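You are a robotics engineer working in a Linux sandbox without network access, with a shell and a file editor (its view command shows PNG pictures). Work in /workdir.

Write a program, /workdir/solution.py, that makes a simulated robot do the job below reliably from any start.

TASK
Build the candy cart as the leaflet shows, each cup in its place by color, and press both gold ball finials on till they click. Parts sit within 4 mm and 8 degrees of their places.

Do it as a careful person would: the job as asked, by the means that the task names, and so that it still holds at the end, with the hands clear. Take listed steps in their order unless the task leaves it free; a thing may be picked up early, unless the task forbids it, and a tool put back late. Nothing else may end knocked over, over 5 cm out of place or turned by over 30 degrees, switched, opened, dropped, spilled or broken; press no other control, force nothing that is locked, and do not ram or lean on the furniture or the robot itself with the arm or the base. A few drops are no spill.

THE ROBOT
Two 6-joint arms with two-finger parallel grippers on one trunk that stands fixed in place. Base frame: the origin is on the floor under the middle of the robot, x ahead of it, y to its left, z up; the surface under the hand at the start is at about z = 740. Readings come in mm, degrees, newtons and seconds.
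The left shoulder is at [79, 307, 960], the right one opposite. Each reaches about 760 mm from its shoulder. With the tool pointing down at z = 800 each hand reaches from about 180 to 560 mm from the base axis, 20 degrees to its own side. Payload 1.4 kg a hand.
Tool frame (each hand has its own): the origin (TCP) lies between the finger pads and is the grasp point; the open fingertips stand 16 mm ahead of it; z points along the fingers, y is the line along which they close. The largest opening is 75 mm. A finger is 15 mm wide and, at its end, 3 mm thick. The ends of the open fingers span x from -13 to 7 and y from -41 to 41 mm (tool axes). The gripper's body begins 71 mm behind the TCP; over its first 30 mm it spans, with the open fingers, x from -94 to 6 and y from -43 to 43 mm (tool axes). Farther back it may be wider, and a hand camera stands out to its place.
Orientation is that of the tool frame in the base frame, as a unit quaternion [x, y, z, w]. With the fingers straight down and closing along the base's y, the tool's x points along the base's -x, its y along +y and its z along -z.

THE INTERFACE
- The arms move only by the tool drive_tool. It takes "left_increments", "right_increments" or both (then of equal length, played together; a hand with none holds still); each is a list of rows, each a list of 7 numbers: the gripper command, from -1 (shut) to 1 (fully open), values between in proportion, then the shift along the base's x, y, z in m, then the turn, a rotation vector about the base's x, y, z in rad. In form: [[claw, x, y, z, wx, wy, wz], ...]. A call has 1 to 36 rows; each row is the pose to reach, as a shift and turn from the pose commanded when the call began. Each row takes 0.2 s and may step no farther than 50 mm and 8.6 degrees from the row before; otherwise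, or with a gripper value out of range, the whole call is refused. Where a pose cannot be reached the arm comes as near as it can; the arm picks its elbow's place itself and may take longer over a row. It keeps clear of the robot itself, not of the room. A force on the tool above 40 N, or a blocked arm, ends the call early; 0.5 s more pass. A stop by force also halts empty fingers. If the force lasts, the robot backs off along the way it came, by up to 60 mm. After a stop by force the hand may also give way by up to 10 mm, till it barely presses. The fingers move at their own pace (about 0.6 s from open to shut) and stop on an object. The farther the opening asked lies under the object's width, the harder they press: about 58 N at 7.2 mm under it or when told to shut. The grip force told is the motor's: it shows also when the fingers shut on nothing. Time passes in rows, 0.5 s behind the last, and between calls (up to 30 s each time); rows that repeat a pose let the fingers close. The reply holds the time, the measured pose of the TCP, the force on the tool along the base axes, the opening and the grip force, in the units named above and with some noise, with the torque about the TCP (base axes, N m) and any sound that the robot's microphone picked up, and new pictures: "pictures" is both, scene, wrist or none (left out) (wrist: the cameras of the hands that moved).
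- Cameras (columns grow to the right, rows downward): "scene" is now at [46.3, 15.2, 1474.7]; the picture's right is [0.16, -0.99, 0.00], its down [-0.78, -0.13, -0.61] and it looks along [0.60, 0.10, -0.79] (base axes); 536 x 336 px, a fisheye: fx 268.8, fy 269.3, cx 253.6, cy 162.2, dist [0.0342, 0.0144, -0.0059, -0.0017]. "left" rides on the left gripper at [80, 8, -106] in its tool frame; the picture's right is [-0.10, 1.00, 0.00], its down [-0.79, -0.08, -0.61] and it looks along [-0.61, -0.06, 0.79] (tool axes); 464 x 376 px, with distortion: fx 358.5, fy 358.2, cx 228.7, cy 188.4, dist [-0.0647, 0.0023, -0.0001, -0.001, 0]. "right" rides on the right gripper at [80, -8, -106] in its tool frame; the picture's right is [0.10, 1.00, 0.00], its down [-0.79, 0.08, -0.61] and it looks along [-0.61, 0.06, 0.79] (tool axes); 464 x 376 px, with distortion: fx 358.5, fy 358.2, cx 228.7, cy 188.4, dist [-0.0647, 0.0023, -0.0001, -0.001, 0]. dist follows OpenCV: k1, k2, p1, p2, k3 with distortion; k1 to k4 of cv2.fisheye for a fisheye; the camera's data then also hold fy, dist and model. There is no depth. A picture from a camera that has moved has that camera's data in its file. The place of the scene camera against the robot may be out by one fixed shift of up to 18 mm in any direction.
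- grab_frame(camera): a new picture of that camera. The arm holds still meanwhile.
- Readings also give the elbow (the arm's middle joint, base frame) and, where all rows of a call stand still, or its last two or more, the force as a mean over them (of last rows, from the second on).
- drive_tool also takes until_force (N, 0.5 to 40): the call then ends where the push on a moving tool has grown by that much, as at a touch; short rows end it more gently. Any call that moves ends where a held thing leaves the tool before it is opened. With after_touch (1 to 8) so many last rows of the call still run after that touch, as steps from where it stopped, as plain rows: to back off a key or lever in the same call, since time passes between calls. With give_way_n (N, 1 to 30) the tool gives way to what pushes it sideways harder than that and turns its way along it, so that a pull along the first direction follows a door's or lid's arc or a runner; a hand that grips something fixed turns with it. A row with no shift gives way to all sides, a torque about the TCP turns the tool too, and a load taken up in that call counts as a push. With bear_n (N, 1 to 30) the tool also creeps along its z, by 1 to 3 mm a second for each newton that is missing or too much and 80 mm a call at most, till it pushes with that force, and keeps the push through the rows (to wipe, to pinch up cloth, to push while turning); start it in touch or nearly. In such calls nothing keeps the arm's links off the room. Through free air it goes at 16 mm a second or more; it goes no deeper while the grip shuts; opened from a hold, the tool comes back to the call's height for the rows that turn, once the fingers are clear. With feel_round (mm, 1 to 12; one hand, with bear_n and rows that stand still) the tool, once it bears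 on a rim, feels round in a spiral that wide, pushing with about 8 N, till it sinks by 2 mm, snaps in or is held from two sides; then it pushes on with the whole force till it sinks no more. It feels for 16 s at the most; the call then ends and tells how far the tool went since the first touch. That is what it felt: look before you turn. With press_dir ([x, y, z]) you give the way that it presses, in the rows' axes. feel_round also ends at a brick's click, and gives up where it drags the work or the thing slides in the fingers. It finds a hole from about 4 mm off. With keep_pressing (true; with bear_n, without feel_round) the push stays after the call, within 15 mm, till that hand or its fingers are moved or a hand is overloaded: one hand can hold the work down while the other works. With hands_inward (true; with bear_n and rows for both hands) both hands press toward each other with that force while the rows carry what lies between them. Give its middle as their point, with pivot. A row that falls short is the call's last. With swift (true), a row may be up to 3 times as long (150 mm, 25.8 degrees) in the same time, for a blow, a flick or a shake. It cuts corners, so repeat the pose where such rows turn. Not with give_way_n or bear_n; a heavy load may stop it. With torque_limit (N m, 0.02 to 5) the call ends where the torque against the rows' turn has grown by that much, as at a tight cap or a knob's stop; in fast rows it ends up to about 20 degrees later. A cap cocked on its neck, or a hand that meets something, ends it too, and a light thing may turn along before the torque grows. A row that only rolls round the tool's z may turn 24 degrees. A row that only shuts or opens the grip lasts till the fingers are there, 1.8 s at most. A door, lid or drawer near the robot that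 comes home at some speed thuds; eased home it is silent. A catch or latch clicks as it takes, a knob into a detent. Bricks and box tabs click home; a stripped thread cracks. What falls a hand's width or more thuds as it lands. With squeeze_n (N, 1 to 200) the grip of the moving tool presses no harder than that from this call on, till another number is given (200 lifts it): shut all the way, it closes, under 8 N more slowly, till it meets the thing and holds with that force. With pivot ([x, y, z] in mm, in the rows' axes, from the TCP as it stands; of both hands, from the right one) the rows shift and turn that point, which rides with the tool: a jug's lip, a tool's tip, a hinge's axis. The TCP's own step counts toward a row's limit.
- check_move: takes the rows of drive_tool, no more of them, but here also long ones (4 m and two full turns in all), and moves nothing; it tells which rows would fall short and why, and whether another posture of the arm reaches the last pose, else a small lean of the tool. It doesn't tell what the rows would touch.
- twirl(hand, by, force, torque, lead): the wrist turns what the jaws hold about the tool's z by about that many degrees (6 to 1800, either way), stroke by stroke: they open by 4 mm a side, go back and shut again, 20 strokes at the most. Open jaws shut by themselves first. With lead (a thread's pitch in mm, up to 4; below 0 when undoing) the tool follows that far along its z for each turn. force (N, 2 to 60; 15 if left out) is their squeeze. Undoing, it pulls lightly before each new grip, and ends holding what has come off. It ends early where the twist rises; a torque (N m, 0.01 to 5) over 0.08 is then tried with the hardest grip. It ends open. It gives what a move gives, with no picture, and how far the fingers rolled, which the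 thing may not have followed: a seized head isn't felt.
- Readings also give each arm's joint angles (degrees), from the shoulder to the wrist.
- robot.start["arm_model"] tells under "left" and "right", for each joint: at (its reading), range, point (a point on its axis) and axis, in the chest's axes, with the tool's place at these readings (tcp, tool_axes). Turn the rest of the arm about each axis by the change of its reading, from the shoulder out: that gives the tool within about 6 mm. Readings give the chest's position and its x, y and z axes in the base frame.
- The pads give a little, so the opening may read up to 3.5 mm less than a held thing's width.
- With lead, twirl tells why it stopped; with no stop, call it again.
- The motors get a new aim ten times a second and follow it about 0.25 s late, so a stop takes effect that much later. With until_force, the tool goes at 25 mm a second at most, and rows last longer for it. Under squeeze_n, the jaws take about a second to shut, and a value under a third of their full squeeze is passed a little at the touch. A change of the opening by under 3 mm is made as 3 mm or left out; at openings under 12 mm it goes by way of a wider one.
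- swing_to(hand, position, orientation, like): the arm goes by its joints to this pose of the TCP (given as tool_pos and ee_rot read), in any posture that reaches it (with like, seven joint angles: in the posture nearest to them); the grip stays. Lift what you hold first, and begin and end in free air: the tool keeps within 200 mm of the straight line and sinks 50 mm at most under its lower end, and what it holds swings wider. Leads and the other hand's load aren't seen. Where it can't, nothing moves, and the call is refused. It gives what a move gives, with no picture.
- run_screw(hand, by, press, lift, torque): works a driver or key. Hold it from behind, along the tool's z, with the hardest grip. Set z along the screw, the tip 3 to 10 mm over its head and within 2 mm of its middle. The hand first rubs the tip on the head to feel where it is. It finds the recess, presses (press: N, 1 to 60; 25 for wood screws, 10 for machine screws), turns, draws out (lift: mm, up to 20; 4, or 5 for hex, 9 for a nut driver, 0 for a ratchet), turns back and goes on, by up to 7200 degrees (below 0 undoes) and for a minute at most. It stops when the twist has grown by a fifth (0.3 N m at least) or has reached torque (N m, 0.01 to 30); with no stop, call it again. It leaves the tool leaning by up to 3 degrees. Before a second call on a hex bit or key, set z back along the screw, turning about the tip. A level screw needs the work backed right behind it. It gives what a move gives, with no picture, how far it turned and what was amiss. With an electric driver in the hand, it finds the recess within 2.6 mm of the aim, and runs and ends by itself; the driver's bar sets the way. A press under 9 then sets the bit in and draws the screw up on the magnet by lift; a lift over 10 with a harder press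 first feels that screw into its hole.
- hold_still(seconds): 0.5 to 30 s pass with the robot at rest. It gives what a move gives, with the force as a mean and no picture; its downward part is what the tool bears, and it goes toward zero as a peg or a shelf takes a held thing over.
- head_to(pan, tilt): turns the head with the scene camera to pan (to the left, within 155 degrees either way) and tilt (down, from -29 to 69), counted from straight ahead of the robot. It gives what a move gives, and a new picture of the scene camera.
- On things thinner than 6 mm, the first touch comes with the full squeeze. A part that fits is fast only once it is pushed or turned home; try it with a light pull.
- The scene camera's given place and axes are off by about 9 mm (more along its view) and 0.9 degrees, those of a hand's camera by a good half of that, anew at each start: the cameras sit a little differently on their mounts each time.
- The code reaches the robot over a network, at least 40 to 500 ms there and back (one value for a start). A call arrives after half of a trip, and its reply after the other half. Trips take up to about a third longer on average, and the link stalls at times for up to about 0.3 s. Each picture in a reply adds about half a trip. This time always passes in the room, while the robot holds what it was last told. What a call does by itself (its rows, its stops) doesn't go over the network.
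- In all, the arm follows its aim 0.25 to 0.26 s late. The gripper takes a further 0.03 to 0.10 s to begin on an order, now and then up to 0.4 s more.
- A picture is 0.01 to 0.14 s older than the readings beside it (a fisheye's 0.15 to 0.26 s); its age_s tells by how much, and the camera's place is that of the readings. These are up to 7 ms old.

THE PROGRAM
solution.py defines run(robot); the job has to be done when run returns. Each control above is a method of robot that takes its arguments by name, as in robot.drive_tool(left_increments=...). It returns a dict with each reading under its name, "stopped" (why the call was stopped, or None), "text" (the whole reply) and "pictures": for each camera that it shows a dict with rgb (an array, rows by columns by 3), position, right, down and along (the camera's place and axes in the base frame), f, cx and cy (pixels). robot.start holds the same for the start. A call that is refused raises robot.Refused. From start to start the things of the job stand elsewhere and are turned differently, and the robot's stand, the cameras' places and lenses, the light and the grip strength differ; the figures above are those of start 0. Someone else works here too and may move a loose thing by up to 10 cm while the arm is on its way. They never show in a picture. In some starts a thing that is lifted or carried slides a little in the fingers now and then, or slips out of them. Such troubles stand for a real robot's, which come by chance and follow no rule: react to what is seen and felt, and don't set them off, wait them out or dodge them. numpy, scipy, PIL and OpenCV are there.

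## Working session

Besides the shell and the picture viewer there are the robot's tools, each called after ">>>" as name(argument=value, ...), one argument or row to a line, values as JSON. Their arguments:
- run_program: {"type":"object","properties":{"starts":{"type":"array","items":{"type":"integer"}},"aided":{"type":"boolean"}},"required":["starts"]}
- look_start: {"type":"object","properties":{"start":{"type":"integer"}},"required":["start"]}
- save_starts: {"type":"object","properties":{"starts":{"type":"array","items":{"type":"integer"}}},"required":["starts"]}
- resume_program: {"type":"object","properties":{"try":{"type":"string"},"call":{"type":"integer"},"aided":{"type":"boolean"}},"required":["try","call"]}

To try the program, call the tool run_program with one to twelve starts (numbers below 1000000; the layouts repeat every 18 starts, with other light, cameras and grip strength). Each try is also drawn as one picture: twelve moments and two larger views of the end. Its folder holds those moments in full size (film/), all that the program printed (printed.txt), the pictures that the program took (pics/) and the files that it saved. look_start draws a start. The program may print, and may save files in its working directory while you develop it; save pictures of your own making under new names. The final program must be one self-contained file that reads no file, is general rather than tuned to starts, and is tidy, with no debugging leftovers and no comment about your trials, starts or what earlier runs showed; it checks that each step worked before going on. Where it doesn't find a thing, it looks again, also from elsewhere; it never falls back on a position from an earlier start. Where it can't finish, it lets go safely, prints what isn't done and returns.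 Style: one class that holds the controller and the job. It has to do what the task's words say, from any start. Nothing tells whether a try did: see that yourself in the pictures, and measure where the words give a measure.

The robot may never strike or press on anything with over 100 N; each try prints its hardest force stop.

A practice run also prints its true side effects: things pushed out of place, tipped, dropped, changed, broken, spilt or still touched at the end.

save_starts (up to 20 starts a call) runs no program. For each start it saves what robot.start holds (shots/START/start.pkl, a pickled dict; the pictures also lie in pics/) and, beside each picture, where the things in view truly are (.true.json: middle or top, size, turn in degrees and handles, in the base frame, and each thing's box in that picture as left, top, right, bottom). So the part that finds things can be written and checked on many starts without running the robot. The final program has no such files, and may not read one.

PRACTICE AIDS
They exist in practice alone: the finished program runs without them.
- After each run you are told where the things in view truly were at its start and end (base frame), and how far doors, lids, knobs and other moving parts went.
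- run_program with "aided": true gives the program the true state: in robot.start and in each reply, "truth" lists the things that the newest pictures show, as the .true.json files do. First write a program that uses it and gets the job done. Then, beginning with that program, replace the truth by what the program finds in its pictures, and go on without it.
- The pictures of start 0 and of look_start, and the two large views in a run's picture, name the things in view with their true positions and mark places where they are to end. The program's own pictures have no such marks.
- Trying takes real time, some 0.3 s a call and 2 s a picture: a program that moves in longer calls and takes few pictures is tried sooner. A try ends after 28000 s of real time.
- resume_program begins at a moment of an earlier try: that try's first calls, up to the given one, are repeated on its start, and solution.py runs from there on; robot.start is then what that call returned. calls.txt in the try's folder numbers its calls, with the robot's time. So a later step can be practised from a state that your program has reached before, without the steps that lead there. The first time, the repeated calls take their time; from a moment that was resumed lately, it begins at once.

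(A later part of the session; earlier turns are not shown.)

```bash
cd /workdir; cat src/p3_vision.py src/p4_kit.py
```

```text
# ---------------------------------------------------------------- fitting shapes to pictures
# A body is (mesh, frame), with the frame given in the camera's axes.

MAT = (84, 104, 87)


def make_view(picture):
    """A picture without its lens distortion, with the gradients that the edge fits need."""
    height, width = picture["rgb"].shape[:2]
    lens = np.array([[picture["f"], 0, picture["cx"]], [0, picture.get("fy", picture["f"]), picture["cy"]], [0, 0, 1.0]])
    dist = np.array(picture.get("dist", np.zeros(5)), float)
    fisheye = picture.get("model") == "fisheye"
    f = picture["f"] * (1.15 if fisheye else 1)
    size = (int(width * 1.6), int(height * 1.45)) if fisheye else (width + 16, height + 12)
    centre = np.array([picture["cx"] / width * size[0], picture["cy"] / height * size[1]])
    pinhole = np.array([[f, 0, centre[0]], [0, f, centre[1]], [0, 0, 1.0]])
    u, v = (cv2.fisheye if fisheye else cv2).initUndistortRectifyMap(lens, dist, np.eye(3), pinhole, size, cv2.CV_32FC1)
    image = cv2.remap(picture["rgb"].astype(np.float32), u, v, cv2.INTER_CUBIC, borderMode=cv2.BORDER_REPLICATE)
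    image = cv2.GaussianBlur(np.maximum(image, 0), (0, 0), 0.7)
    level = cv2.GaussianBlur(image.mean(2), (0, 0), 2.0)[..., None] + 20
    slopes = [cv2.Scharr(image, cv2.CV_32F, a, 1 - a) / 32 for a in (1, 0)]
    axes = Rotation.from_matrix(np.array([picture[k] for k in ("right", "down", "along")]).T).as_matrix()
    return SimpleNamespace(image=image, level=level, slopes=slopes, f=f, centre=centre, size=np.array(size),
                           valid=(u > 1) & (u < width - 2) & (v > 1) & (v < height - 2),
                           frame=pose(picture["position"], axes))


def project(view, points):
    return points[..., :2] / np.maximum(points[..., 2:], 1.0) * view.f + view.centre


def rays(view, pixels):
    flat = (np.asarray(pixels, float) - view.centre) / view.f
    return np.concatenate([flat, np.ones(flat.shape[:-1] + (1,))], -1)


def pick(image, pixels):
    """Values of an image between its pixels."""
    flat = pixels.reshape(len(pixels), -1, 2).astype(np.float32)
    values = cv2.remap(image, flat, None, cv2.INTER_LINEAR, borderMode=cv2.BORDER_REPLICATE)
    return values.reshape(pixels.shape[:-1] + (-1,))


def render(view, bodies, onto=None):
    """Draws bodies: for each pixel its nearness (1 / depth) and the face seen there (0 is the bare table)."""
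    if onto is None:
        onto = SimpleNamespace(near=np.zeros(view.valid.shape, np.float32), face=np.zeros(view.valid.shape, np.int32),
                               colours=np.array([MAT], float), patches=np.zeros(1, int))
    near, seen, colours, patches, firsts = onto.near.copy(), onto.face.copy(), [onto.colours], [onto.patches], []
    across, down = [((np.arange(n) - c) / view.f).astype(np.float32) for n, c in zip(view.size, view.centre)]
    for mesh, frame in bodies:
        first = sum(map(len, patches))
        firsts.append(first)
        points, normals = carry(frame, mesh.points), mesh.normals @ frame[:3, :3].T
        offsets = (normals * carry(frame, mesh.anchors)).sum(1)
        colours.append(mesh.colours * (0.48 + 0.52 * np.maximum(normals @ view.frame[2, :3], -0.2))[:, None])
        patches.append(mesh.patches + first)
        pixels = np.c_[project(view, points), points[:, 2]]
        low, high = [op.reduceat(pixels[mesh.corners], mesh.starts) for op in (np.minimum, np.maximum)]
        boxes = np.c_[np.maximum(low[:, :2], 0), np.minimum(high[:, :2] + 2, view.size)].astype(int)
        fine = np.round(np.clip(pixels[:, :2], -3e4, 3e4) * 16).astype(np.int32)
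        for k in np.flatnonzero((offsets < 0) & (low[:, 2] > 8) & (boxes[:, :2] < boxes[:, 2:]).all(1)):
            x0, y0, x1, y1 = boxes[k]
            mask = np.zeros((y1 - y0, x1 - x0), np.uint8)
            cv2.fillPoly(mask, [fine[loop] - (16 * x0, 16 * y0) for loop in mesh.loops[k]], 1, shift=4)
            a, b, c = (normals[k] / offsets[k]).tolist()
            nearness = np.minimum((a * across[x0:x1] + c) + b * down[y0:y1, None], 1 / low[k, 2])
            front = (nearness > near[y0:y1, x0:x1]) & mask.view(bool)
            near[y0:y1, x0:x1][front] = nearness[front]
            seen[y0:y1, x0:x1][front] = first + k
    return SimpleNamespace(near=near, face=seen, colours=np.vstack(colours), patches=np.concatenate(patches), firsts=firsts)


def tinted(colours):
    """Colours with their tint enlarged, since light and shade change it least."""
    grey = colours.mean(-1, keepdims=True)
    return grey + 2.5 * (colours - grey)


def visible_edges(view, bodies, drawn, spacing):
    """Points along the edges that the drawing shows, with their normals and the step in colour expected there."""
    found = []
    for (mesh, frame), first in zip(bodies, drawn.firsts):
        points = carry(frame, mesh.points)
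        front = ((mesh.normals @ frame[:3, :3].T) * carry(frame, mesh.anchors)).sum(1) < 0
        one, two = front[mesh.sides.T]
        edges = np.flatnonzero(np.where(mesh.smooth, one != two, one | two) & (points[mesh.ends, 2] > 8).all(1))
        a, b = points[mesh.ends[edges].T]
        runs = project(view, b) - project(view, a)
        lengths = np.minimum(norm(runs, axis=1), 900) + 1e-6
        marks = np.arange(spacing / 2, lengths.sum(), spacing)
        k = np.searchsorted(np.cumsum(lengths), marks)
        part = 1 - (np.cumsum(lengths)[k] - marks) / lengths[k]
        spots = a[k] + part[:, None] * (b - a)[k]
        normals = unit(runs[k, ::-1] * [1, -1])
        beside = np.round(project(view, spots) + np.array([-1.7, 1.7])[:, None, None] * normals).astype(int)
        u, v = np.clip(beside, 0, view.size - 1).transpose(2, 0, 1)
        faces = drawn.face[v, u]
        patches, own = drawn.patches[faces], mesh.patches[mesh.sides[edges[k]].T] + first
        mine = (patches == own[0]) | (patches == own[1])
        keep = (view.valid[v, u] & (drawn.near[v, u] * (spots[:, 2] - np.where(mine, 12, 3)) < 1)).all(0)
        keep &= (patches[0] != patches[1]) & mine.any(0)
        colours = drawn.colours[faces]
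        step = tinted(colours[1] - colours[0]) / (colours.mean((0, 2))[:, None] + 20)
        found.append([value[keep] for value in (spots, normals, step, edges[k], part)])
    spots, normals, step, edges, part = map(np.concatenate, zip(*found))
    return SimpleNamespace(spots=spots, normals=normals, step=step, edges=edges, part=part)


def edge_strength(view, edges, pixels):
    """How well the picture shows each edge at its row of pixels (0 to 1), and the size of the gradient there."""
    gx, gy = pick(view.slopes[0], pixels), pick(view.slopes[1], pixels)
    nx, ny = edges.normals.T[:, :, None, None]
    across, along = tinted(gx * nx + gy * ny), tinted(gy * nx - gx * ny)
    size = np.sqrt((across ** 2).sum(2)) + 1e-6
    contrast = size / pick(view.level, pixels)[..., 0]
    agreement = (across * unit(edges.step)[:, None]).sum(2) / size
    doubt = 0.1 + 0.6 * np.exp(-(edges.step ** 2).sum(1) / 0.25)[:, None]
    straight = size ** 2 / (size ** 2 + 2 * (along ** 2).sum(2))
    return contrast ** 2 / (contrast ** 2 + 0.006) * straight * (doubt + (1 - doubt) * np.clip(agreement + 0.3, 0, 1)), size


def edge_peaks(view, edges, reach):
    """The three likeliest places of each edge along its normal: offsets in pixels, and strengths."""
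    offsets = np.arange(-reach - 1, reach + 2.0)
    pixels = project(view, edges.spots)[:, None] + offsets[:, None] * edges.normals[:, None]
    strength, size = edge_strength(view, edges, pixels)
    before, here, after = size[:, :-2], size[:, 1:-1], size[:, 2:]
    strength = strength[:, 1:-1] * ((here >= before) & (here > after))
    places = offsets[1:-1] + np.clip((after - before) / (2 * np.maximum(2 * here - before - after, 1e-6)), -0.5, 0.5)
    best = np.argsort(-strength, axis=1)[:, :3]
    return np.take_along_axis(places, best, 1), np.take_along_axis(strength, best, 1)


def edge_jacobian(view, frame, local, normals):
    """How far each edge point moves along its normal for a step of the frame."""
    points = carry(frame, local)
    slope = np.c_[normals, -(normals * points[:, :2]).sum(1) / points[:, 2]] * (view.f / points[:, 2:])
    slope = slope @ frame[:3, :3]
    return np.c_[slope, np.cross(local, slope)]


def match_weights(misses, strengths, width):
    """Shares each edge among its peaks: the mean miss and how much it counts."""
    likely = strengths * np.exp(-0.5 * (misses / width) ** 2)
    total = likely.sum(1) + 1e-9
    return (likely * misses).sum(1) / total, total / (total + 0.25)


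def settle(view, edges, drawn_at, frame, guess, stiffness, reach):
    """Moves a frame till the edges, which were drawn at another frame, lie on the picture's."""
    local = carry(inv(drawn_at), edges.spots)
    edges = SimpleNamespace(spots=carry(frame, local), normals=edges.normals, step=edges.step)
    origin = project(view, edges.spots)
    places, strengths = edge_peaks(view, edges, reach)
    for width in np.geomspace(max(reach / 2, 1.2), 0.8, 4 + reach):
        now = ((project(view, carry(frame, local)) - origin) * edges.normals).sum(1)
        misses, weights = match_weights(places - now[:, None], strengths, width)
        jacobian = edge_jacobian(view, frame, local, edges.normals)
        weighted = jacobian.T * weights / (1.5 * width) ** 2
        information = weighted @ jacobian + stiffness
        frame = moved(frame, np.linalg.solve(information, weighted @ misses + stiffness @ step_between(frame, guess)))
    off = step_between(frame, guess)
    hits = (strengths * np.exp(-0.5 * (places - now[:, None]) ** 2)).max(1)
    return SimpleNamespace(frame=frame, cov=inv(information), score=hits.mean(), count=len(hits), strain=off @ stiffness @ off)


def best_shifts(view, edges, reach, count):
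    """The shifts in the picture at which the edges match best."""
    stride = 2 if reach > 8 else 1
    steps = np.arange(-(reach // stride), reach // stride + 1) * stride
    shifts = np.stack(np.meshgrid(steps, steps), -1).reshape(-1, 2)
    some = np.linspace(0, len(edges.spots) - 1, min(len(edges.spots), 130)).astype(int)
    few = SimpleNamespace(normals=edges.normals[some], step=edges.step[some])
    scores = edge_strength(view, few, project(view, edges.spots[some])[:, None] + shifts)[0].mean(0)
    table = cv2.GaussianBlur(scores.reshape(len(steps), -1), (0, 0), 0.7)
    peaks = np.flatnonzero(table == cv2.dilate(table, np.ones((5, 5))))
    return shifts[peaks[np.argsort(-table.ravel()[peaks])[:count]]]


def merit(result):
    return result.score - 0.004 * result.strain


def fit(view, parts, guess, cov, behind=None, search=0, start=None):
    """Fits rigid parts, each a (mesh, place), whose common frame is near `guess` with covariance `cov`.

    `behind` is a drawing of everything else; `search` is how many pixels the guess may be off.
    The result holds the frame, its covariance and a score: the share of the edges that were found.
    """
    stiffness = inv(cov)
    result = SimpleNamespace(frame=guess if start is None else start)
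    for k, reach in enumerate((12, 6, 4, 3)[0 if search > 15 else 1 if search else 2:]):
        frame = result.frame
        bodies = [(mesh, frame @ place) for mesh, place in parts]
        edges = visible_edges(view, bodies, render(view, bodies, behind), 3.0)
        if len(edges.spots) < 8:
            return SimpleNamespace(frame=guess, cov=cov, score=0.0, count=0, strain=0.0)
        starts = [frame]
        if search and not k:
            depth = np.median(edges.spots[:, 2])
            starts = [shift(*(s * depth / view.f)) @ frame for s in best_shifts(view, edges, int(search), 4)]
        result = max((settle(view, edges, frame, begin, guess, stiffness, reach) for begin in starts), key=merit)
    return result


# ---------------------------------------------------------------- searching the table by colour

WORKPLACE = np.array([(165, -580), (860, 580)])


def around(frame):
    """The part of the workplace in which to look for a thing that was last at this frame."""
    return np.clip(frame[:2, 3], WORKPLACE[0] + 170, WORKPLACE[1] - 170) + [[-170], [170]]


def balanced(view):
    """The logarithm of a picture that is balanced on the green mat."""
    logs = np.log(view.image + 10)
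    excess = np.where(view.valid, logs[..., 1] - np.maximum(logs[..., 0], logs[..., 2]), -1)
    green = excess >= min(0.06, np.percentile(excess, 97))
    return logs - np.float32(np.median(logs[green], 0) - np.log(np.add(MAT, 10)))


def likeness(tones, colour):
    """How much each pixel looks like a colour, or like its pixel in a drawing (0 to 1)."""
    wanted, third = np.log(np.float32(colour) + 10), np.full(3, 1 / 3, np.float32)
    miss, vivid = tones - wanted, wanted - np.log(np.float32(MAT) + 10)
    light, leeway = miss @ third, 0.012 + 0.25 * (vivid ** 2 @ third - (vivid @ third) ** 2)
    return np.exp((light ** 2 - miss ** 2 @ third) / leeway - light ** 2 / 0.4)


def make_sight(view, camera, drawn):
    """What a search needs of a picture: how well the known things explain each pixel, and up to what height they hide it."""
    tones, (width, height) = balanced(view), view.size
    light = tones.mean(2)
    usual = likeness(tones, MAT) * np.exp(100 * (cv2.blur(light, (5, 5)) ** 2 - cv2.blur(light ** 2, (5, 5))))
    known = cv2.dilate(drawn.near, np.ones((5, 5))) > 0
    for offset in ((0, 0), (2, 2), (2, -2), (-2, 2), (-2, -2)):
        usual[known] = np.maximum(usual[known], likeness(tones[known], drawn.colours[np.roll(drawn.face, offset, (0, 1))[known]]))
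    lines = rays(view, np.stack(np.meshgrid(range(width), range(height)), -1)) @ camera[:3, :3].T
    heights = np.where(drawn.near > 0, camera[2, 3] + lines[..., 2] / np.maximum(drawn.near, 1e-6), 0)
    return SimpleNamespace(tones=tones, usual=usual, heights=np.where(view.valid, cv2.dilate(heights, np.ones((5, 5))), np.inf),
                           ground=camera[:3, 3] + lines * (TABLE - camera[2, 3]) / np.minimum(lines[..., 2:], -1e-3),
                           lens=np.c_[np.diag([view.f, view.f, 0])[:, :2], [*view.centre, 1]] @ inv(camera)[:3],
                           eye=camera[:3, 3], f=view.f, drawn=drawn)


def table_outline(sight):
    """The part of the table that a picture shows, as rows (x, y, 1) that give a point's distance inside each edge."""
    grid = np.array([[5, 0, 100], [0, 5, -700], [0, 0, TABLE], [0, 0, 1.0]])
    green = np.float32((sight.tones[..., 1] - sight.tones[..., ::2].max(2) > 0.08) & (sight.heights < TABLE))
    green = cv2.warpPerspective(green, sight.lens @ grid, (160, 280), flags=cv2.WARP_INVERSE_MAP) > 0.5
    _, labels, sizes, _ = cv2.connectedComponentsWithStats(cv2.morphologyEx(np.uint8(green), cv2.MORPH_OPEN, np.ones((5, 5))))
    return -ConvexHull(np.argwhere((labels > 0) & (sizes[labels, 4] > 400))[:, ::-1] * 5 + grid[:2, 2]).equations


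def inland(table, points):
    """For each row of points, how far they keep inside the table's edges."""
    return (points[..., :2] @ table[:, :2].T + table[:, 2]).min((-2, -1))
< truncated lines 261-411 >
...st + abs(tilt - 10) / 100, sink=sink) for tilt in tilts]


def all_round(points, width, step=30):
    """Makeshift grips on these points from all sides."""
    return [grip for point in points for grip in pinches(point, width, range(-180, 180, step), cost=6)]


def nips(x, y, depth, width, angle=0):
    """Fingertip grips on the edges of a plate that lies flat. They sink till the tips touch, `depth` under its middle."""
    return [grip for yaw in (angle, angle + 180)
            for grip in pinches((0, 0, 0), width, (-15, 0, 15, 30), FACING_Y @ shift(x, y, -depth) @ turn(Z, yaw), 10, 18, 2.5)]


def kind(faces, blocks, grips=(), turns=HALF_TURNS, rests=(SAME,), spares=(), squeeze=200, rough=0.1, flat=1, tips=180, needs=0.3):
    """A kind of thing: `turns` leave it unchanged, `rests` are the ways in which it may lie on the table, its shape is
    known to within `rough`, and it `needs` that share of its edges in a picture to count as seen.
    It has a twin, `awkward`, that may also be held by the spare grips."""
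    mesh = solid(faces)
    a, b = mesh.points[mesh.ends.T]
    along = np.vstack([a + part * (b - a) for part in np.linspace(0, 1, 9)])
    cell = max(4.0, np.ptp(along, axis=0).max() / 14)
    hull = along[np.unique(np.round(along / [cell, cell, cell / 2]), axis=0, return_index=True)[1]]
    middle = (along.min(0) + along.max(0)) / 2
    for grip in [*grips, *spares]:
        x, y, z = carry(inv(grip.frame), along).T
        grip.depth = 15 - z[(x < 8) & (x > -25) & (np.abs(y) < grip.width / 2 + 8)].min(initial=13)
    shape = SimpleNamespace(mesh=mesh, blocks=blocks, hull=hull, middle=middle, radius=norm(along - middle, axis=1).max(),
                            grips=grips, turns=turns, squeeze=squeeze, rough=rough, flat=flat, tips=tips, needs=needs,
                            shows=1 - np.abs(unit(turn_vector(turns[2]))) if len(turns) > 2 else 1,
                            rests=[shift(z=TABLE - carry(rest, along)[:, 2].min()) @ rest for rest in rests])
    shape.awkward = copy.copy(shape)
    shape.awkward.grips = [*grips, *spares]
    return shape


def plate(outline, thickness, colour, rim=None, holes=(), frame=FACING_Y):
    return placed(frame, prism(outline, -thickness / 2, thickness / 2, colour, rim, holes))


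def tab(width, depth, thickness, x=0.0):
    return plate(mirrored([(width / 2 - 1.3, -depth), (width / 2, 1.3 - depth), (width / 2, -0.05)]) + [x, 0], thickness, TAB)


def make_deck():
    recesses = [ring(18.6, x) for x in (-54, 0, 54)]
    slots = [oblong(20.2, 6, x, y) for x in (-48, 48) for y in (-39, 39)] + [oblong(6, 28.3, x) for x in (-95, 95)]
    faces = prism(oblong(214.3, 96.3, corner=4.8), -11.8, 0, WOOD, BURNT, recesses + slots)
    faces += [([at_height(recess, -5.7)], WOOD) for recess in recesses]
    faces += prism(oblong(13.6, 96, 30), -29.4, -11.9, WOOD)
    axle = shift(30, 0, -19.3) @ FACING_Y
    faces += placed(axle, lathe([(0, -82.2), (4.9, -82.2), (5.9, -81.2), (5.9, -48), (5.9, 48), (5.9, 81.2), (4.9, 82.2), (0, 82.2)], DOWEL))
    blocks = [block(214, 96, -12, -9), drum(6, -82, 82, frame=axle), block(14, 96, -30, -12, 30)]
    leg = [(-44, -66), (-32, -66), (-24, -32), (24, -32), (32, -66), (44, -66), (40, -11.8), (-40, -11.8)]
    hook = [(-153, 0), (-130, -8), (-107.2, -12), (-107.2, 0), (-128, 4.1), (-130, 22.2), (-133, 22.2), (-135.5, 17.2),
            (-135.5, 7.1), (-146.5, 7.1), (-146.5, 17.2), (-149, 22.2), (-152.2, 22.2)]
    for side in (-1, 1):
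        faces += plate(leg, 6, WOOD, BURNT, frame=shift(87 * side) @ FACING_X)
        faces += plate(hook, 6, WOOD, BURNT, frame=shift(y=33 * side) @ FACING_Y)
        faces.append(([at_height(ring(2.45, 30, 73 * side, 16), -13.3)], (40, 25, 15)))
        blocks += [block(6, 88, -66, -12, 87 * side), block(25, 6, -8, 22, -140.5, 33 * side), block(22, 6, -12, 3, -118, 33 * side),
                   block(214, 29, -9, 0, 0, 33.5 * side), block(34, 38, -9, 0, 90 * side)]
    grips = [grip for x in (-27, 27) for yaw in (-90, 90) for grip in pinches((0, 0, 3.2), 17, range(0, 51, 10), shift(x) @ turn(Z, yaw))]
    return kind(faces, blocks, grips, SAME[None], tips=12, needs=0.38)


def make_wheel():
    windows = [np.vstack([ring(36.9, count=6, start=a + 3.5, end=a + 41.5), ring(13.1, count=2, start=a + 35, end=a + 10)])
               for a in range(0, 360, 45)]
    hub = lathe([(6.2, -7.6), (6.6, -8), (11, -8), (11, 8), (6.6, 8), (6.2, 7.6), (6.2, -7.6)], WHITE)
    faces = plate(ring(45, count=64), 5.9, PINK, BURNT, windows + [ring(9)]) + placed(FACING_Y, hub)
    spares = nips(0, 0, -3, 22) + pinches((0, 0, 37), 6, (-45, -12, 12, 45), cost=1)
    wheel = kind(faces, [drum(45, -3, 3, frame=FACING_Y), drum(11, -8, 8, frame=FACING_Y)],
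                 pinches((0, 0, 37), 6, (-25, 0, 25)), SPINS, [FACING_Y], spares)
    wheel.awkward.turns = SPINS[np.arange(len(SPINS)) % 6 < 2]
    return wheel


def make_pin():
    faces = lathe([(0, 0), (2.25, 0), (2.25, 10.8), (2.8, 10.85), (6.35, 14.1), (6.35, 25.2), (5.5, 27.5), (4, 29), (0, 29)], GOLD, 20)
    grips = pinches((1, 0, 20.5), 12.7) + pinches((1, 0, 24), 12.7, (-15, -10, -5, 0, 5), cost=0.5)
    grips += pinches((0, 0, 19.5), 12.7, (-90, -55, -48, 55, 65, 90, 105), cost=1, pad=12)
    return kind(faces, [drum(2.3, 0, 12), drum(6.4, 13, 29)], grips, YAWS, [SAME, FACING_Y, DOWN], all_round([(0, 0, 20)], 12.7, 20))


def make_handle():
    knob = lathe([(4.8, 37.5), (5.8, 37.5), (9, 40.5), (9, 48.5), (6, 51.5), (0, 51.5)], GOLD, 20)
    faces = placed(FACING_Y, knob + placed(DOWN, knob) + lathe([(4.75, -37.5), (4.75, 37.5)], DOWEL, 20))
    blocks = [drum(r, low, high, frame=FACING_Y) for r, low, high in ((4.8, -38, 38), (9, 38, 51.5), (9, -51.5, -38))]
    spares = [grip for x in (-20, 20) for grip in pinches((x, 0, 1), 9.6, frame=ACROSS, cost=4)]
    return kind(faces, blocks, pinches((0, 0, 1), 9.6, frame=ACROSS), SPINS, spares=spares)


def make_cup(colour, candy):
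    faces = lathe([(0, 0), (16.6, 0), (21.7, 34), (20, 29)], colour, 32) + lathe([(19.98, 29), (0, 29)], candy, 32)
    return kind(faces, [drum(19, 0, 17), drum(22, 17, 35)], pinches((0, 0, 27), 44), YAWS,
                spares=all_round([(0, 0, 8)], 37.5, 20) + all_round([(0, 0, 25)], 43, 20), squeeze=9, rough=0.5, flat=0, tips=15)


def make_rail():
    scallops = [ring(7, 14 * k, 17.3, 9, 0, 180)[:9 if k == -5 else 8] for k in range(5, -6, -1)]
    holes = [ring(2.2, 14 * k, 15.1, 12) for k in range(-5, 6)]
    faces = plate(np.vstack([[(-77, 0), (77, 0)], *scallops]), 5.9, WHITE, BURNT, holes)
    faces += tab(20, 10.8, 5.6, -48) + tab(20, 10.8, 5.6, 48)
    grips = [grip for x in (-21, -7, 7, 21) for grip in pinches((x, 0, 13), 6, cost=abs(x) / 50)]
    spares = [grip for x in (-70, -21, 21, 70) for grip in nips(x, 12.1, 3, 24.3) + all_round([(0.9 * x, 0, 11)], 6)]
    return kind(faces, [block(154, 6, 0, 24), block(116, 6, -11, 0)], grips, rests=[FACING_Y], spares=spares)


def make_upright():
    widths = (22, 22, 21.6, 19.4, 16.4, 13.9, 13, 14, 16.5, 19.5, 21.6, 22, 22)
    star = np.where(np.arange(10)[:, None] % 2, 3.9, 8) * ring(1, count=10, start=90, end=414) + [0, 92]
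    faces = plate(mirrored(np.c_[widths, np.linspace(0, 112.1, 13)]), 6, WHITE, BURNT, [star]) + tab(28, 10.6, 5.7)
    faces += lathe([(2.85, 112.15), (2.85, 127.7), (2.1, 128.5), (0, 128.5)], DOWEL, 16)
    blocks = [block(44, 6, -11, 35), block(32, 6, 35, 77), block(44, 6, 77, 112), drum(3, 112, 129)]
    grips = pinches((0, 0, 74), 6) + pinches((0, 0, 100), 6, cost=0.2) + pinches((0, 0, 104), 44, frame=ACROSS, cost=0.2)
    spares = nips(0, 8, 3, 44, 90) + nips(0, 56, 3, 27, 90) + nips(0, 104, 3, 44, 90) + all_round([(0, 0, z) for z in (14, 56, 100)], 6)
    return kind(faces, blocks, grips, rests=[FACING_Y], spares=spares)


def make_canopy():
    faces = prism(oblong(234, 100), 0, 5.7, SNOW, BURNT, [ring(3.4, x, 0, 16) for x in (-95, 95)])[1:]
    for k in range(-6, 7):
        colour, holes = SNOW if k % 2 else ROSE, [ring(3.4, 19 * k, 0, 16)[::-1]] * (abs(k) == 5)
        faces.append(([at_height(outline, 5.7) for outline in [oblong(18, 100, 18 * k)] + holes], colour))
        flap = np.vstack([ring(8.98, 18 * k, -8.3, 7, 180, 360), [(18 * k + 8.98, -0.03), (18 * k - 8.98, -0.03)]])
        for y in (-49, 49):
            faces += plate(flap, 2, colour, frame=shift(y=y) @ FACING_Y)
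    faces += prism(oblong(64, 22, corner=3), 5.75, 21.8, SNOW, None, [oblong(22.5, 4.6)])
    faces.append(([at_height(oblong(22.55, 4.65), 20.8)], (90, 90, 85)))
    blocks = [block(234, 100, 0, 6), block(64, 22, 6, 22), block(234, 2, -17, 0, 0, -49), block(234, 2, -17, 0, 0, 49)]
    grips = [grip for x in (-16, -8, 0, 8) for grip in pinches((x, 0, 16.5), 22, range(-20, 51, 10), cost=abs(x) / 10)]
    grips += pinches((0, 0, 16), 64, range(-20, 51, 10), ACROSS, 0.5)
    spares = [grip for x in (-18, 18) for y in (-49, 49) for grip in pinches((x, y, -9), 2, range(140, 221, 20), cost=10)]
    return kind(faces, blocks, grips, spares=spares, needs=0.45)


def make_ball():
    faces = lathe([(3.2, 8), (3.2, 0), (7.25, 0), (9.2, 2), (10.5, 4.5), (11.2, 7.5), (11.45, 11), (11.05, 14.5), (9.85, 17.5),
                   (7.7, 20), (4.3, 22), (0, 22)], GOLD)
    return kind(faces, [drum(11.5, 5, 16), drum(9, 0, 22)], pinches((0, 0, 11), 23), YAWS,
                spares=all_round([(0, 0, 11)], 23, 15), flat=0)


def make_board():
    outline = mirrored([(15.8, 0), (16.5, 1.7), (21.2, 2.3), (25.2, 5.5), (27.4, 9.1), (27.9, 12.5), (26.9, 17.2), (25.4, 23),
                        (26.6, 26.9), (30, 29.8), (26.7, 32.5), (25.5, 36.5), (26.6, 41.5), (27.9, 46.9), (27.2, 51.6),
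                        (24.5, 55), (20.9, 57.3), (16.5, 57.7), (11.8, 56.4), (7.7, 55.3), (3.8, 55.8), (0, 59.7)])
    return kind(plate(outline, 4, DARK, TAB) + tab(22, 9.5, 3.8), [block(58, 4, 0, 59), block(22, 4, -10, 0)],
                pinches((0, 0, 30), 4, range(-40, 61, 10)), rests=[FACING_Y],
                spares=nips(0, 12.5, 2, 55.8, 90) + nips(0, 47, 2, 55.8, 90) + all_round([(-14, 0, 14), (14, 0, 14), (0, 0, 44)], 4))


def make_cradle():
    faces = prism(oblong(28, 66), 0, 1, MDF)
    for y in (-29, 29):
        faces += plate(mirrored([(11, 1.05), (11, 20), (5.8, 20), (5.8, 16.3)]), 7.4, MDF, frame=shift(y=y) @ FACING_Y)
    return kind(faces, [block(28, 68, 0, 2), block(22, 8, 0, 20, 0, -29), block(22, 8, 0, 20, 0, 29)], rough=1.5)


def make_stand():
    holes = [ring(2.7, -60.5, 0, 12), ring(2.7, -105, 0, 12), oblong(22.5, 4.6)]
    return kind(prism(oblong(172, 44.5, -42.6, 0, 3), -18, 0, MDF, BURNT, holes), [block(172, 45, -18, 0, -42.6)], turns=SAME[None], rough=0.5)


def make_rack():
    return kind(prism(oblong(249, 210, 104.5, 0, 3), -18, 0, MDF, BURNT), [block(249, 210, -18, 0, 104.5)], turns=SAME[None], rough=0.5)


def make_leaflet():
    sheet = turn(Y, 30) @ shift(z=153.5) @ FACING_X
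    return kind(plate(oblong(429, 307), 1, (280, 275, 260), frame=sheet), [block(435, 312, -3, 60, frame=sheet), block(100, 435, 0, 190, 150)],
                turns=SAME[None], rough=6)


def make_beam():
    """The beam on which the arms are mounted."""
    faces = [face for y in range(-385, 386, 110) for face in prism(oblong(110, 109.9, 108, y), 795, 861, DARK)]
    return kind(faces, [block(300, 880, 790, 862, 14)])


KINDS = {"deck": make_deck(), "wheel": make_wheel(), "pin": make_pin(), "handle": make_handle(),
         "teal": make_cup((50, 125, 117), (180, 182, 174)), "orange": make_cup((190, 113, 44), (165, 140, 55)),
         "purple": make_cup((105, 72, 135), (165, 115, 133)), "rail": make_rail(), "upright": make_upright(),
         "canopy": make_canopy(), "ball": make_ball(), "board": make_board(), "cradle": make_cradle(),
         "stand": make_stand(), "rack": make_rack(), "leaflet": make_leaflet(), "beam": make_beam()}


def seat(frame, depth, way=Z, base="deck", span=20, play=0.4, length=X):
    """Where a part belongs on its base. It goes in against `way`, for `depth` mm; it has to be lined up
    to within `play`, as far as `span` from its middle along its `length`."""
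    return SimpleNamespace(frame=frame, depth=depth, way=way, base=base, out=way * (depth + 10), span=span, play=play, length=length)


LEAFLET = {"wheel": [seat(shift(30, 57 * side, -19.3), 33, side * Y, play=0.7) for side in (-1, 1)],
           "pin": [seat(shift(30, 73 * side, -25.4), 11.3) for side in (-1, 1)],
           "handle": [seat(shift(-141, 0, 11.9), 15, span=35, play=0.7, length=Y)],
           **{cup: [seat(shift(x, 0, -5.7), 6, play=0.7)] for cup, x in (("teal", -54), ("orange", 0), ("purple", 54))},
           "rail": [seat(shift(y=39 * side), 11, span=55) for side in (-1, 1)],
           "upright": [seat(shift(95 * side) @ ACROSS, 11) for side in (-1, 1)],
           "canopy": [seat(shift(z=112.1), 16.4, span=95, play=0.6)],
           "ball": [seat(shift(95 * side, 0, 5.7), 11, base="canopy") for side in (-1, 1)],
           "board": [seat(shift(z=21.8), 10, base="canopy")]}
PIN_HOLES = [seat(shift(x, 0, -11), 11, base="stand") for x in (-60.5, -105)]
NAMES = {part: [part] if len(seats) == 1 else [part + " 1", part + " 2"] for part, seats in LEAFLET.items()}
SWAY = {"rail": spread(0.15, (0.8, 0.1, 0.15)), "upright": spread(0.15, (0.8, 0.1, 0.3)), "canopy": spread((1.3, 0.4, 0.2), (0.3, 0.1, 0.2))}
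ROOM = {"pin": (0, 0, 8), "ball": (0, 0, 14), "teal": (0, 0, 24), "orange": (0, 0, 24), "purple": (0, 0, 24), "handle": (9, 50, 2)}
PACKED = {**{f"wheel {k + 1}": ("rack", shift(0, y, 33) @ ACROSS) for k, y in enumerate((-52, 52))},
          **{f"rail {k + 1}": ("rack", shift(x) @ ACROSS) for k, x in enumerate((60, 120))},
          **{f"upright {k + 1}": ("rack", shift(185, y) @ ACROSS) for k, y in enumerate((-45, 45))},
          "board": ("stand", SAME), "handle": ("cradle", shift(z=21))}


def finger_sections(opening):
    """Cross-sections of one finger in the tool's axes, from its root to its tip."""
    sizes = ((-59.5, -66, 8.2, 4, 24.4), (-47.6, -58.9, 5.8, 3, 22.6), (-21.4, -38.2, 6.2, 1.5, 11.3),
             (-8.7, -26.3, 5.2, 0.6, 7.4), (14.1, -6.8, 6.3, 0.1, 2.8), (15.3, -5.1, 1.3, 0.15, 1.2))
    return np.array([[(back, inner, z), (front, inner, z), (front, outer, z), (back, 0.6 * outer + 0.4 * inner, z)]
                     for z, back, front, inner, outer in sizes]) + [0, opening / 2, 0]


def make_finger(side):
    sections, faces = (finger_sections(0) * [1, side, 1])[:, ::side], []
    for a, b in zip(sections, sections[1:]):
        for k in range(4):
            faces += [([np.array([a[k - 1], a[k], b[k]])], DARK), ([np.array([a[k - 1], b[k], b[k - 1]])], DARK)]
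    mesh = solid(faces + [([sections[0][::-1]], DARK), ([sections[-1]], DARK)])
    mesh.smooth[:], mesh.patches[:] = True, 0
    return mesh


FINGERS = {side: make_finger(side) for side in (-1, 1)}
GRIPPER = SimpleNamespace(middle=np.array([0, 0, -15.0]), radius=50, rough=0.5, needs=0.7)
SLIDER = (8, 0, -53)
```

```bash
cd /workdir; sed -n 258,382p src/p3_vision.py; sed -n 1,32p src/p4_kit.py
```

```text
def inland(table, points):
    """For each row of points, how far they keep inside the table's edges."""
    return (points[..., :2] @ table[:, :2].T + table[:, 2]).min((-2, -1))


def plan_view(bodies, cell):
    """A drawing of bodies from far above, with the point that each pixel shows."""
    view = SimpleNamespace(f=2e4 / cell, centre=np.array([110, 110]), size=np.array([221, 221]),
                           valid=np.ones((221, 221), bool), frame=shift(z=2e4) @ turn(X, 180))
    drawn = render(view, [(mesh, inv(view.frame) @ frame) for mesh, frame in bodies])
    v, u = np.mgrid[-110:111, -110:111]
    drawn.points = np.dstack([cell * u, -cell * v, 2e4 - 1 / np.maximum(drawn.near, 1e-9)])
    return drawn


def probes(bodies, radius):
    """Points that tell bodies from above, as (x, y, z, colour, inside): some on them, and some around them."""
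    cell = max(radius / 50, 0.7)
    drawn = plan_view(bodies, cell)
    away, (rows, columns) = distance_transform_edt(drawn.face == 0, return_indices=True)
    found = []
    for inside, mask, count in ((True, away == 0, 60), (False, np.abs(away * cell - 6 - radius / 20) < cell, 30)):
        v, u = np.nonzero(mask)
        for k in np.random.default_rng(0).permutation(len(v))[:count]:
            nearest = rows[v[k], u[k]], columns[v[k], u[k]]
            colour = tuple(np.round(drawn.colours[drawn.face[nearest]] / 12) * 12)
            found.append((*drawn.points[v[k], u[k], :2], 6 * round(drawn.points[nearest][2] / 6), colour, inside))
    return found


def sweep(sights, bodies, radius, period, area):
    """The likeliest places of bodies within an area, as (score, frame)."""
    cell = np.clip(radius / 14, 2.5, 8)
    border = int(2.2 * radius / cell) + 4
    inner = (np.ptp(area, axis=0) / cell).astype(int)
    corner, points = area[0] - border * cell, probes(bodies, radius)
    maps = {point[2:]: np.zeros((*(inner[::-1] + 2 * border), 2), np.float32) for point in points}
    for sight in sights:
        evidence = {colour: likeness(sight.tones, colour) - sight.usual for colour in {point[3] for point in points}}
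        for (z, colour, inside), total in maps.items():
            plane = sight.lens @ [[cell, 0, corner[0]], [0, cell, corner[1]], [0, 0, z], [0, 0, 1]]
            clear = np.float32(sight.heights < z)
            total += cv2.warpPerspective(np.dstack([evidence[colour] * clear * (1 if inside else -1), clear]), plane,
                                         total.shape[1::-1], flags=cv2.WARP_INVERSE_MAP | cv2.INTER_LINEAR)
    maps = {key: total[..., 0] / np.maximum(total[..., 1], min(len(sights), 1.6)) for key, total in maps.items()}
    yaws, scores = np.arange(0, period, np.clip(500 / radius, 4, 20)), []
    for yaw in yaws:
        parts = np.zeros((2, *inner[::-1]), np.float32)
        for point in points:
            u, v = np.round(turn(Z, yaw)[:2, :2] @ point[:2] / cell).astype(int) + border
            parts[int(point[4])] += maps[point[2:]][v:v + inner[1], u:u + inner[0]]
        scores.append(parts[1] / 90 + np.minimum(parts[0] / 90, parts[1] / 120))
    scores, places = np.array(scores), []
    for _ in range(6):
        k, v, u = np.unravel_index(scores.argmax(), scores.shape)
        places.append((scores[k, v, u], shift(*area[0] + cell * np.array([u, v])) @ turn(Z, yaws[k])))
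        near = int(max(radius / 4, 14) / cell)
        scores[np.abs(wrap(yaws - yaws[k], period)) < 50, max(v - near, 0):v + near + 1, max(u - near, 0):u + near + 1] = -1
    return places


def skin(shape, random):
    """Points all over a thing, given from its middle and in random order, and the faces on which they lie."""
    points, faces = [], []
    for side in (turn(axis, angle) for axis, angle in ((X, 0), (X, 90), (X, 180), (X, 270), (Y, 90), (Y, 270))):
        drawn = plan_view([(shape.mesh, side @ pose(-shape.middle))], shape.radius / 100)
        points.append(carry(inv(side), drawn.points[drawn.face > 0]))
        faces.append(drawn.face[drawn.face > 0] - 1)
    some = random.permutation(sum(map(len, faces)))[:400]
    return np.vstack(points)[some], np.concatenate(faces)[some]


def jolted(frames, mm, radians, random):
    """The frames, each shifted and turned at random by about so much."""
    steps = np.tile(np.eye(4), (len(frames), 1, 1))
    sizes = np.exp(random.normal(0, 0.7, (len(frames), 1)))
    steps[:, :3, 3] = random.normal(0, mm, (len(frames), 3)) * sizes
    steps[:, :3, :3] = Rotation.from_rotvec(random.normal(0, radians, (len(frames), 3)) * sizes).as_matrix()
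    return frames @ steps


def tumble(sights, shape, area, table, random):
    """The likeliest places of a thing that may lie any way up and on anything, as (score, frame).
    Many frames are tried; the best of them then creep to where the thing covers most of its colours."""
    points, faces = skin(shape, random)
    colours, tints = np.unique(shape.mesh.colours[faces], axis=0, return_inverse=True)
    evidence = []
    for sight in sights:
        usual = np.maximum(sight.usual, 0.8 * likeness(sight.tones, 0.5 * sight.drawn.colours[sight.drawn.face]))
        layers = np.dstack([likeness(sight.tones, shade * colour) - usual for colour in colours for shade in (0.45, 0.85)])
        evidence.append(np.where(inland(table, sight.ground[..., None, None, :]) > 8, layers, np.minimum(layers, 0)))

    def scores(frames, maps, count):
        spots, normals = carry_all(frames, points[:count]), shape.mesh.normals[faces[:count]] @ frames[:, :3, :3].transpose(0, 2, 1)
        layers = 2 * tints.ravel()[:count] + (normals[..., 2] > 0.35)
        total = -np.maximum(TABLE - 2 - spots[..., 2].min(1), 0) / 30
        for sight, image in zip(sights, maps):
            pixels = spots @ sight.lens[:, :3].T + sight.lens[:, 3]
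            u, v = np.clip(pixels[..., :2] / np.maximum(pixels[..., 2:], 1), 0, np.array(image.shape[1::-1]) - 1).astype(int).transpose(2, 0, 1)
            facing = np.maximum(normals @ unit(sight.eye - frames[:, :3, 3])[..., None], 0)[..., 0]
            total += 4 * (facing * image[v, u, layers] * (spots[..., 2] > sight.heights[v, u] - 4)).mean(1) / len(sights)
        return total

    frames = np.tile(np.eye(4), (int(np.ptp(area, axis=0).prod() / 5), 1, 1))
    frames[:, :3, :3] = Rotation.from_quat(random.normal(size=(len(frames), 4))).as_matrix()
    frames[:, :3, 3] = np.c_[random.uniform(*area, (len(frames), 2)), TABLE + 5 + random.exponential(35, len(frames))]
    for size, kept, count in ((0.2, 400, 40), (0.1, 200, 80), (0.04, 80, 160), (0.015, 30, 400)):
        blurs = [size * max(shape.radius, 30) * sight.f / norm(sight.eye - [*area.mean(0), TABLE]) for sight in sights]
        maps = [cv2.GaussianBlur(np.maximum(image, -0.0015 / size ** 2), (0, 0), max(blur / 2, 0.5))
                for image, blur in zip(evidence, blurs)]
        frames, crowds = frames[np.argsort(-scores(frames, maps, count))], collections.defaultdict(itertools.count)
        ranks = np.array([next(crowds[tuple(cell)]) for cell in frames[:, :2, 3] // 50])
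        frames = frames[np.argsort(ranks > kept / 4, kind="stable")[:kept]]
        for _ in range(16):
            tries = np.concatenate([frames, jolted(np.tile(frames, (11, 1, 1)), size * max(shape.radius, 20) / 2, size * 1.5, random)])
            best = scores(tries, maps, count).reshape(12, -1).argmax(0)
            frames = tries.reshape(12, -1, 4, 4)[best, np.arange(kept)]
    flips = np.array([SAME] + [turn(axis, angle) for axis in (X, Y, Z) for angle in (90, 180, 270)])
    frames, places = (frames[:, None] @ flips).reshape(-1, 4, 4), []
    for score, frame in sorted(zip(scores(frames, maps, count), frames @ pose(-shape.middle)), key=lambda place: -place[0]):
        if len(places) < 12 and all(norm((frame @ shape.turns - other) * [20, 20, 20, 1], axis=(1, 2)).min() > 14 for _, other in places):
            places.append((score, frame))
    return places


# ---------------------------------------------------------------- the kit

TABLE = 740.0
WOOD, BURNT, DOWEL, GOLD = (205, 177, 126), (64, 53, 42), (210, 150, 95), (200, 163, 65)
WHITE, PINK, MDF, TAB, DARK = (225, 218, 200), (205, 125, 140), (148, 130, 102), (100, 80, 62), (60, 60, 58)
ROSE, SNOW = (222, 140, 168), (222, 217, 210)
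SAME = np.eye(4)
FACING_Y = turn(X, 90)
ACROSS = turn(Z, 90)
FACING_X = ACROSS @ FACING_Y
DOWN = turn(Y, 180)
HALF_TURNS = np.array([SAME, turn(Z, 180)])
YAWS = np.array([turn(Z, angle) for angle in range(0, 360, 15)])
SPINS = np.array([turn(Y, angle) @ flip for angle in range(0, 360, 15) for flip in HALF_TURNS])


def block(length, width, low, high, x=0.0, y=0.0, corner=0.0, frame=SAME):
    """A box with rounded upright edges that stands for part of a thing when clearances are checked."""
    return frame @ shift(x, y, (low + high) / 2), [length / 2 - corner, width / 2 - corner, (high - low) / 2, corner, 0]


def drum(radius, low, high, x=0.0, y=0.0, frame=SAME):
    return block(2 * radius, 2 * radius, low, high, x, y, radius, frame)


def pinches(point, width, tilts=range(-30, 56, 10), frame=SAME, cost=0.0, pad=8.0, sink=0.0):
    """Grips that close along y with the pads on a point; a tilt above zero lowers the camera's side."""
    return [SimpleNamespace(frame=frame @ pose(point) @ turn(Y, -tilt) @ DOWN @ shift(z=-pad), width=width,
                            cost=cost + abs(tilt - 10) / 100, sink=sink) for tilt in tilts]


def all_round(points, width, step=30):
```

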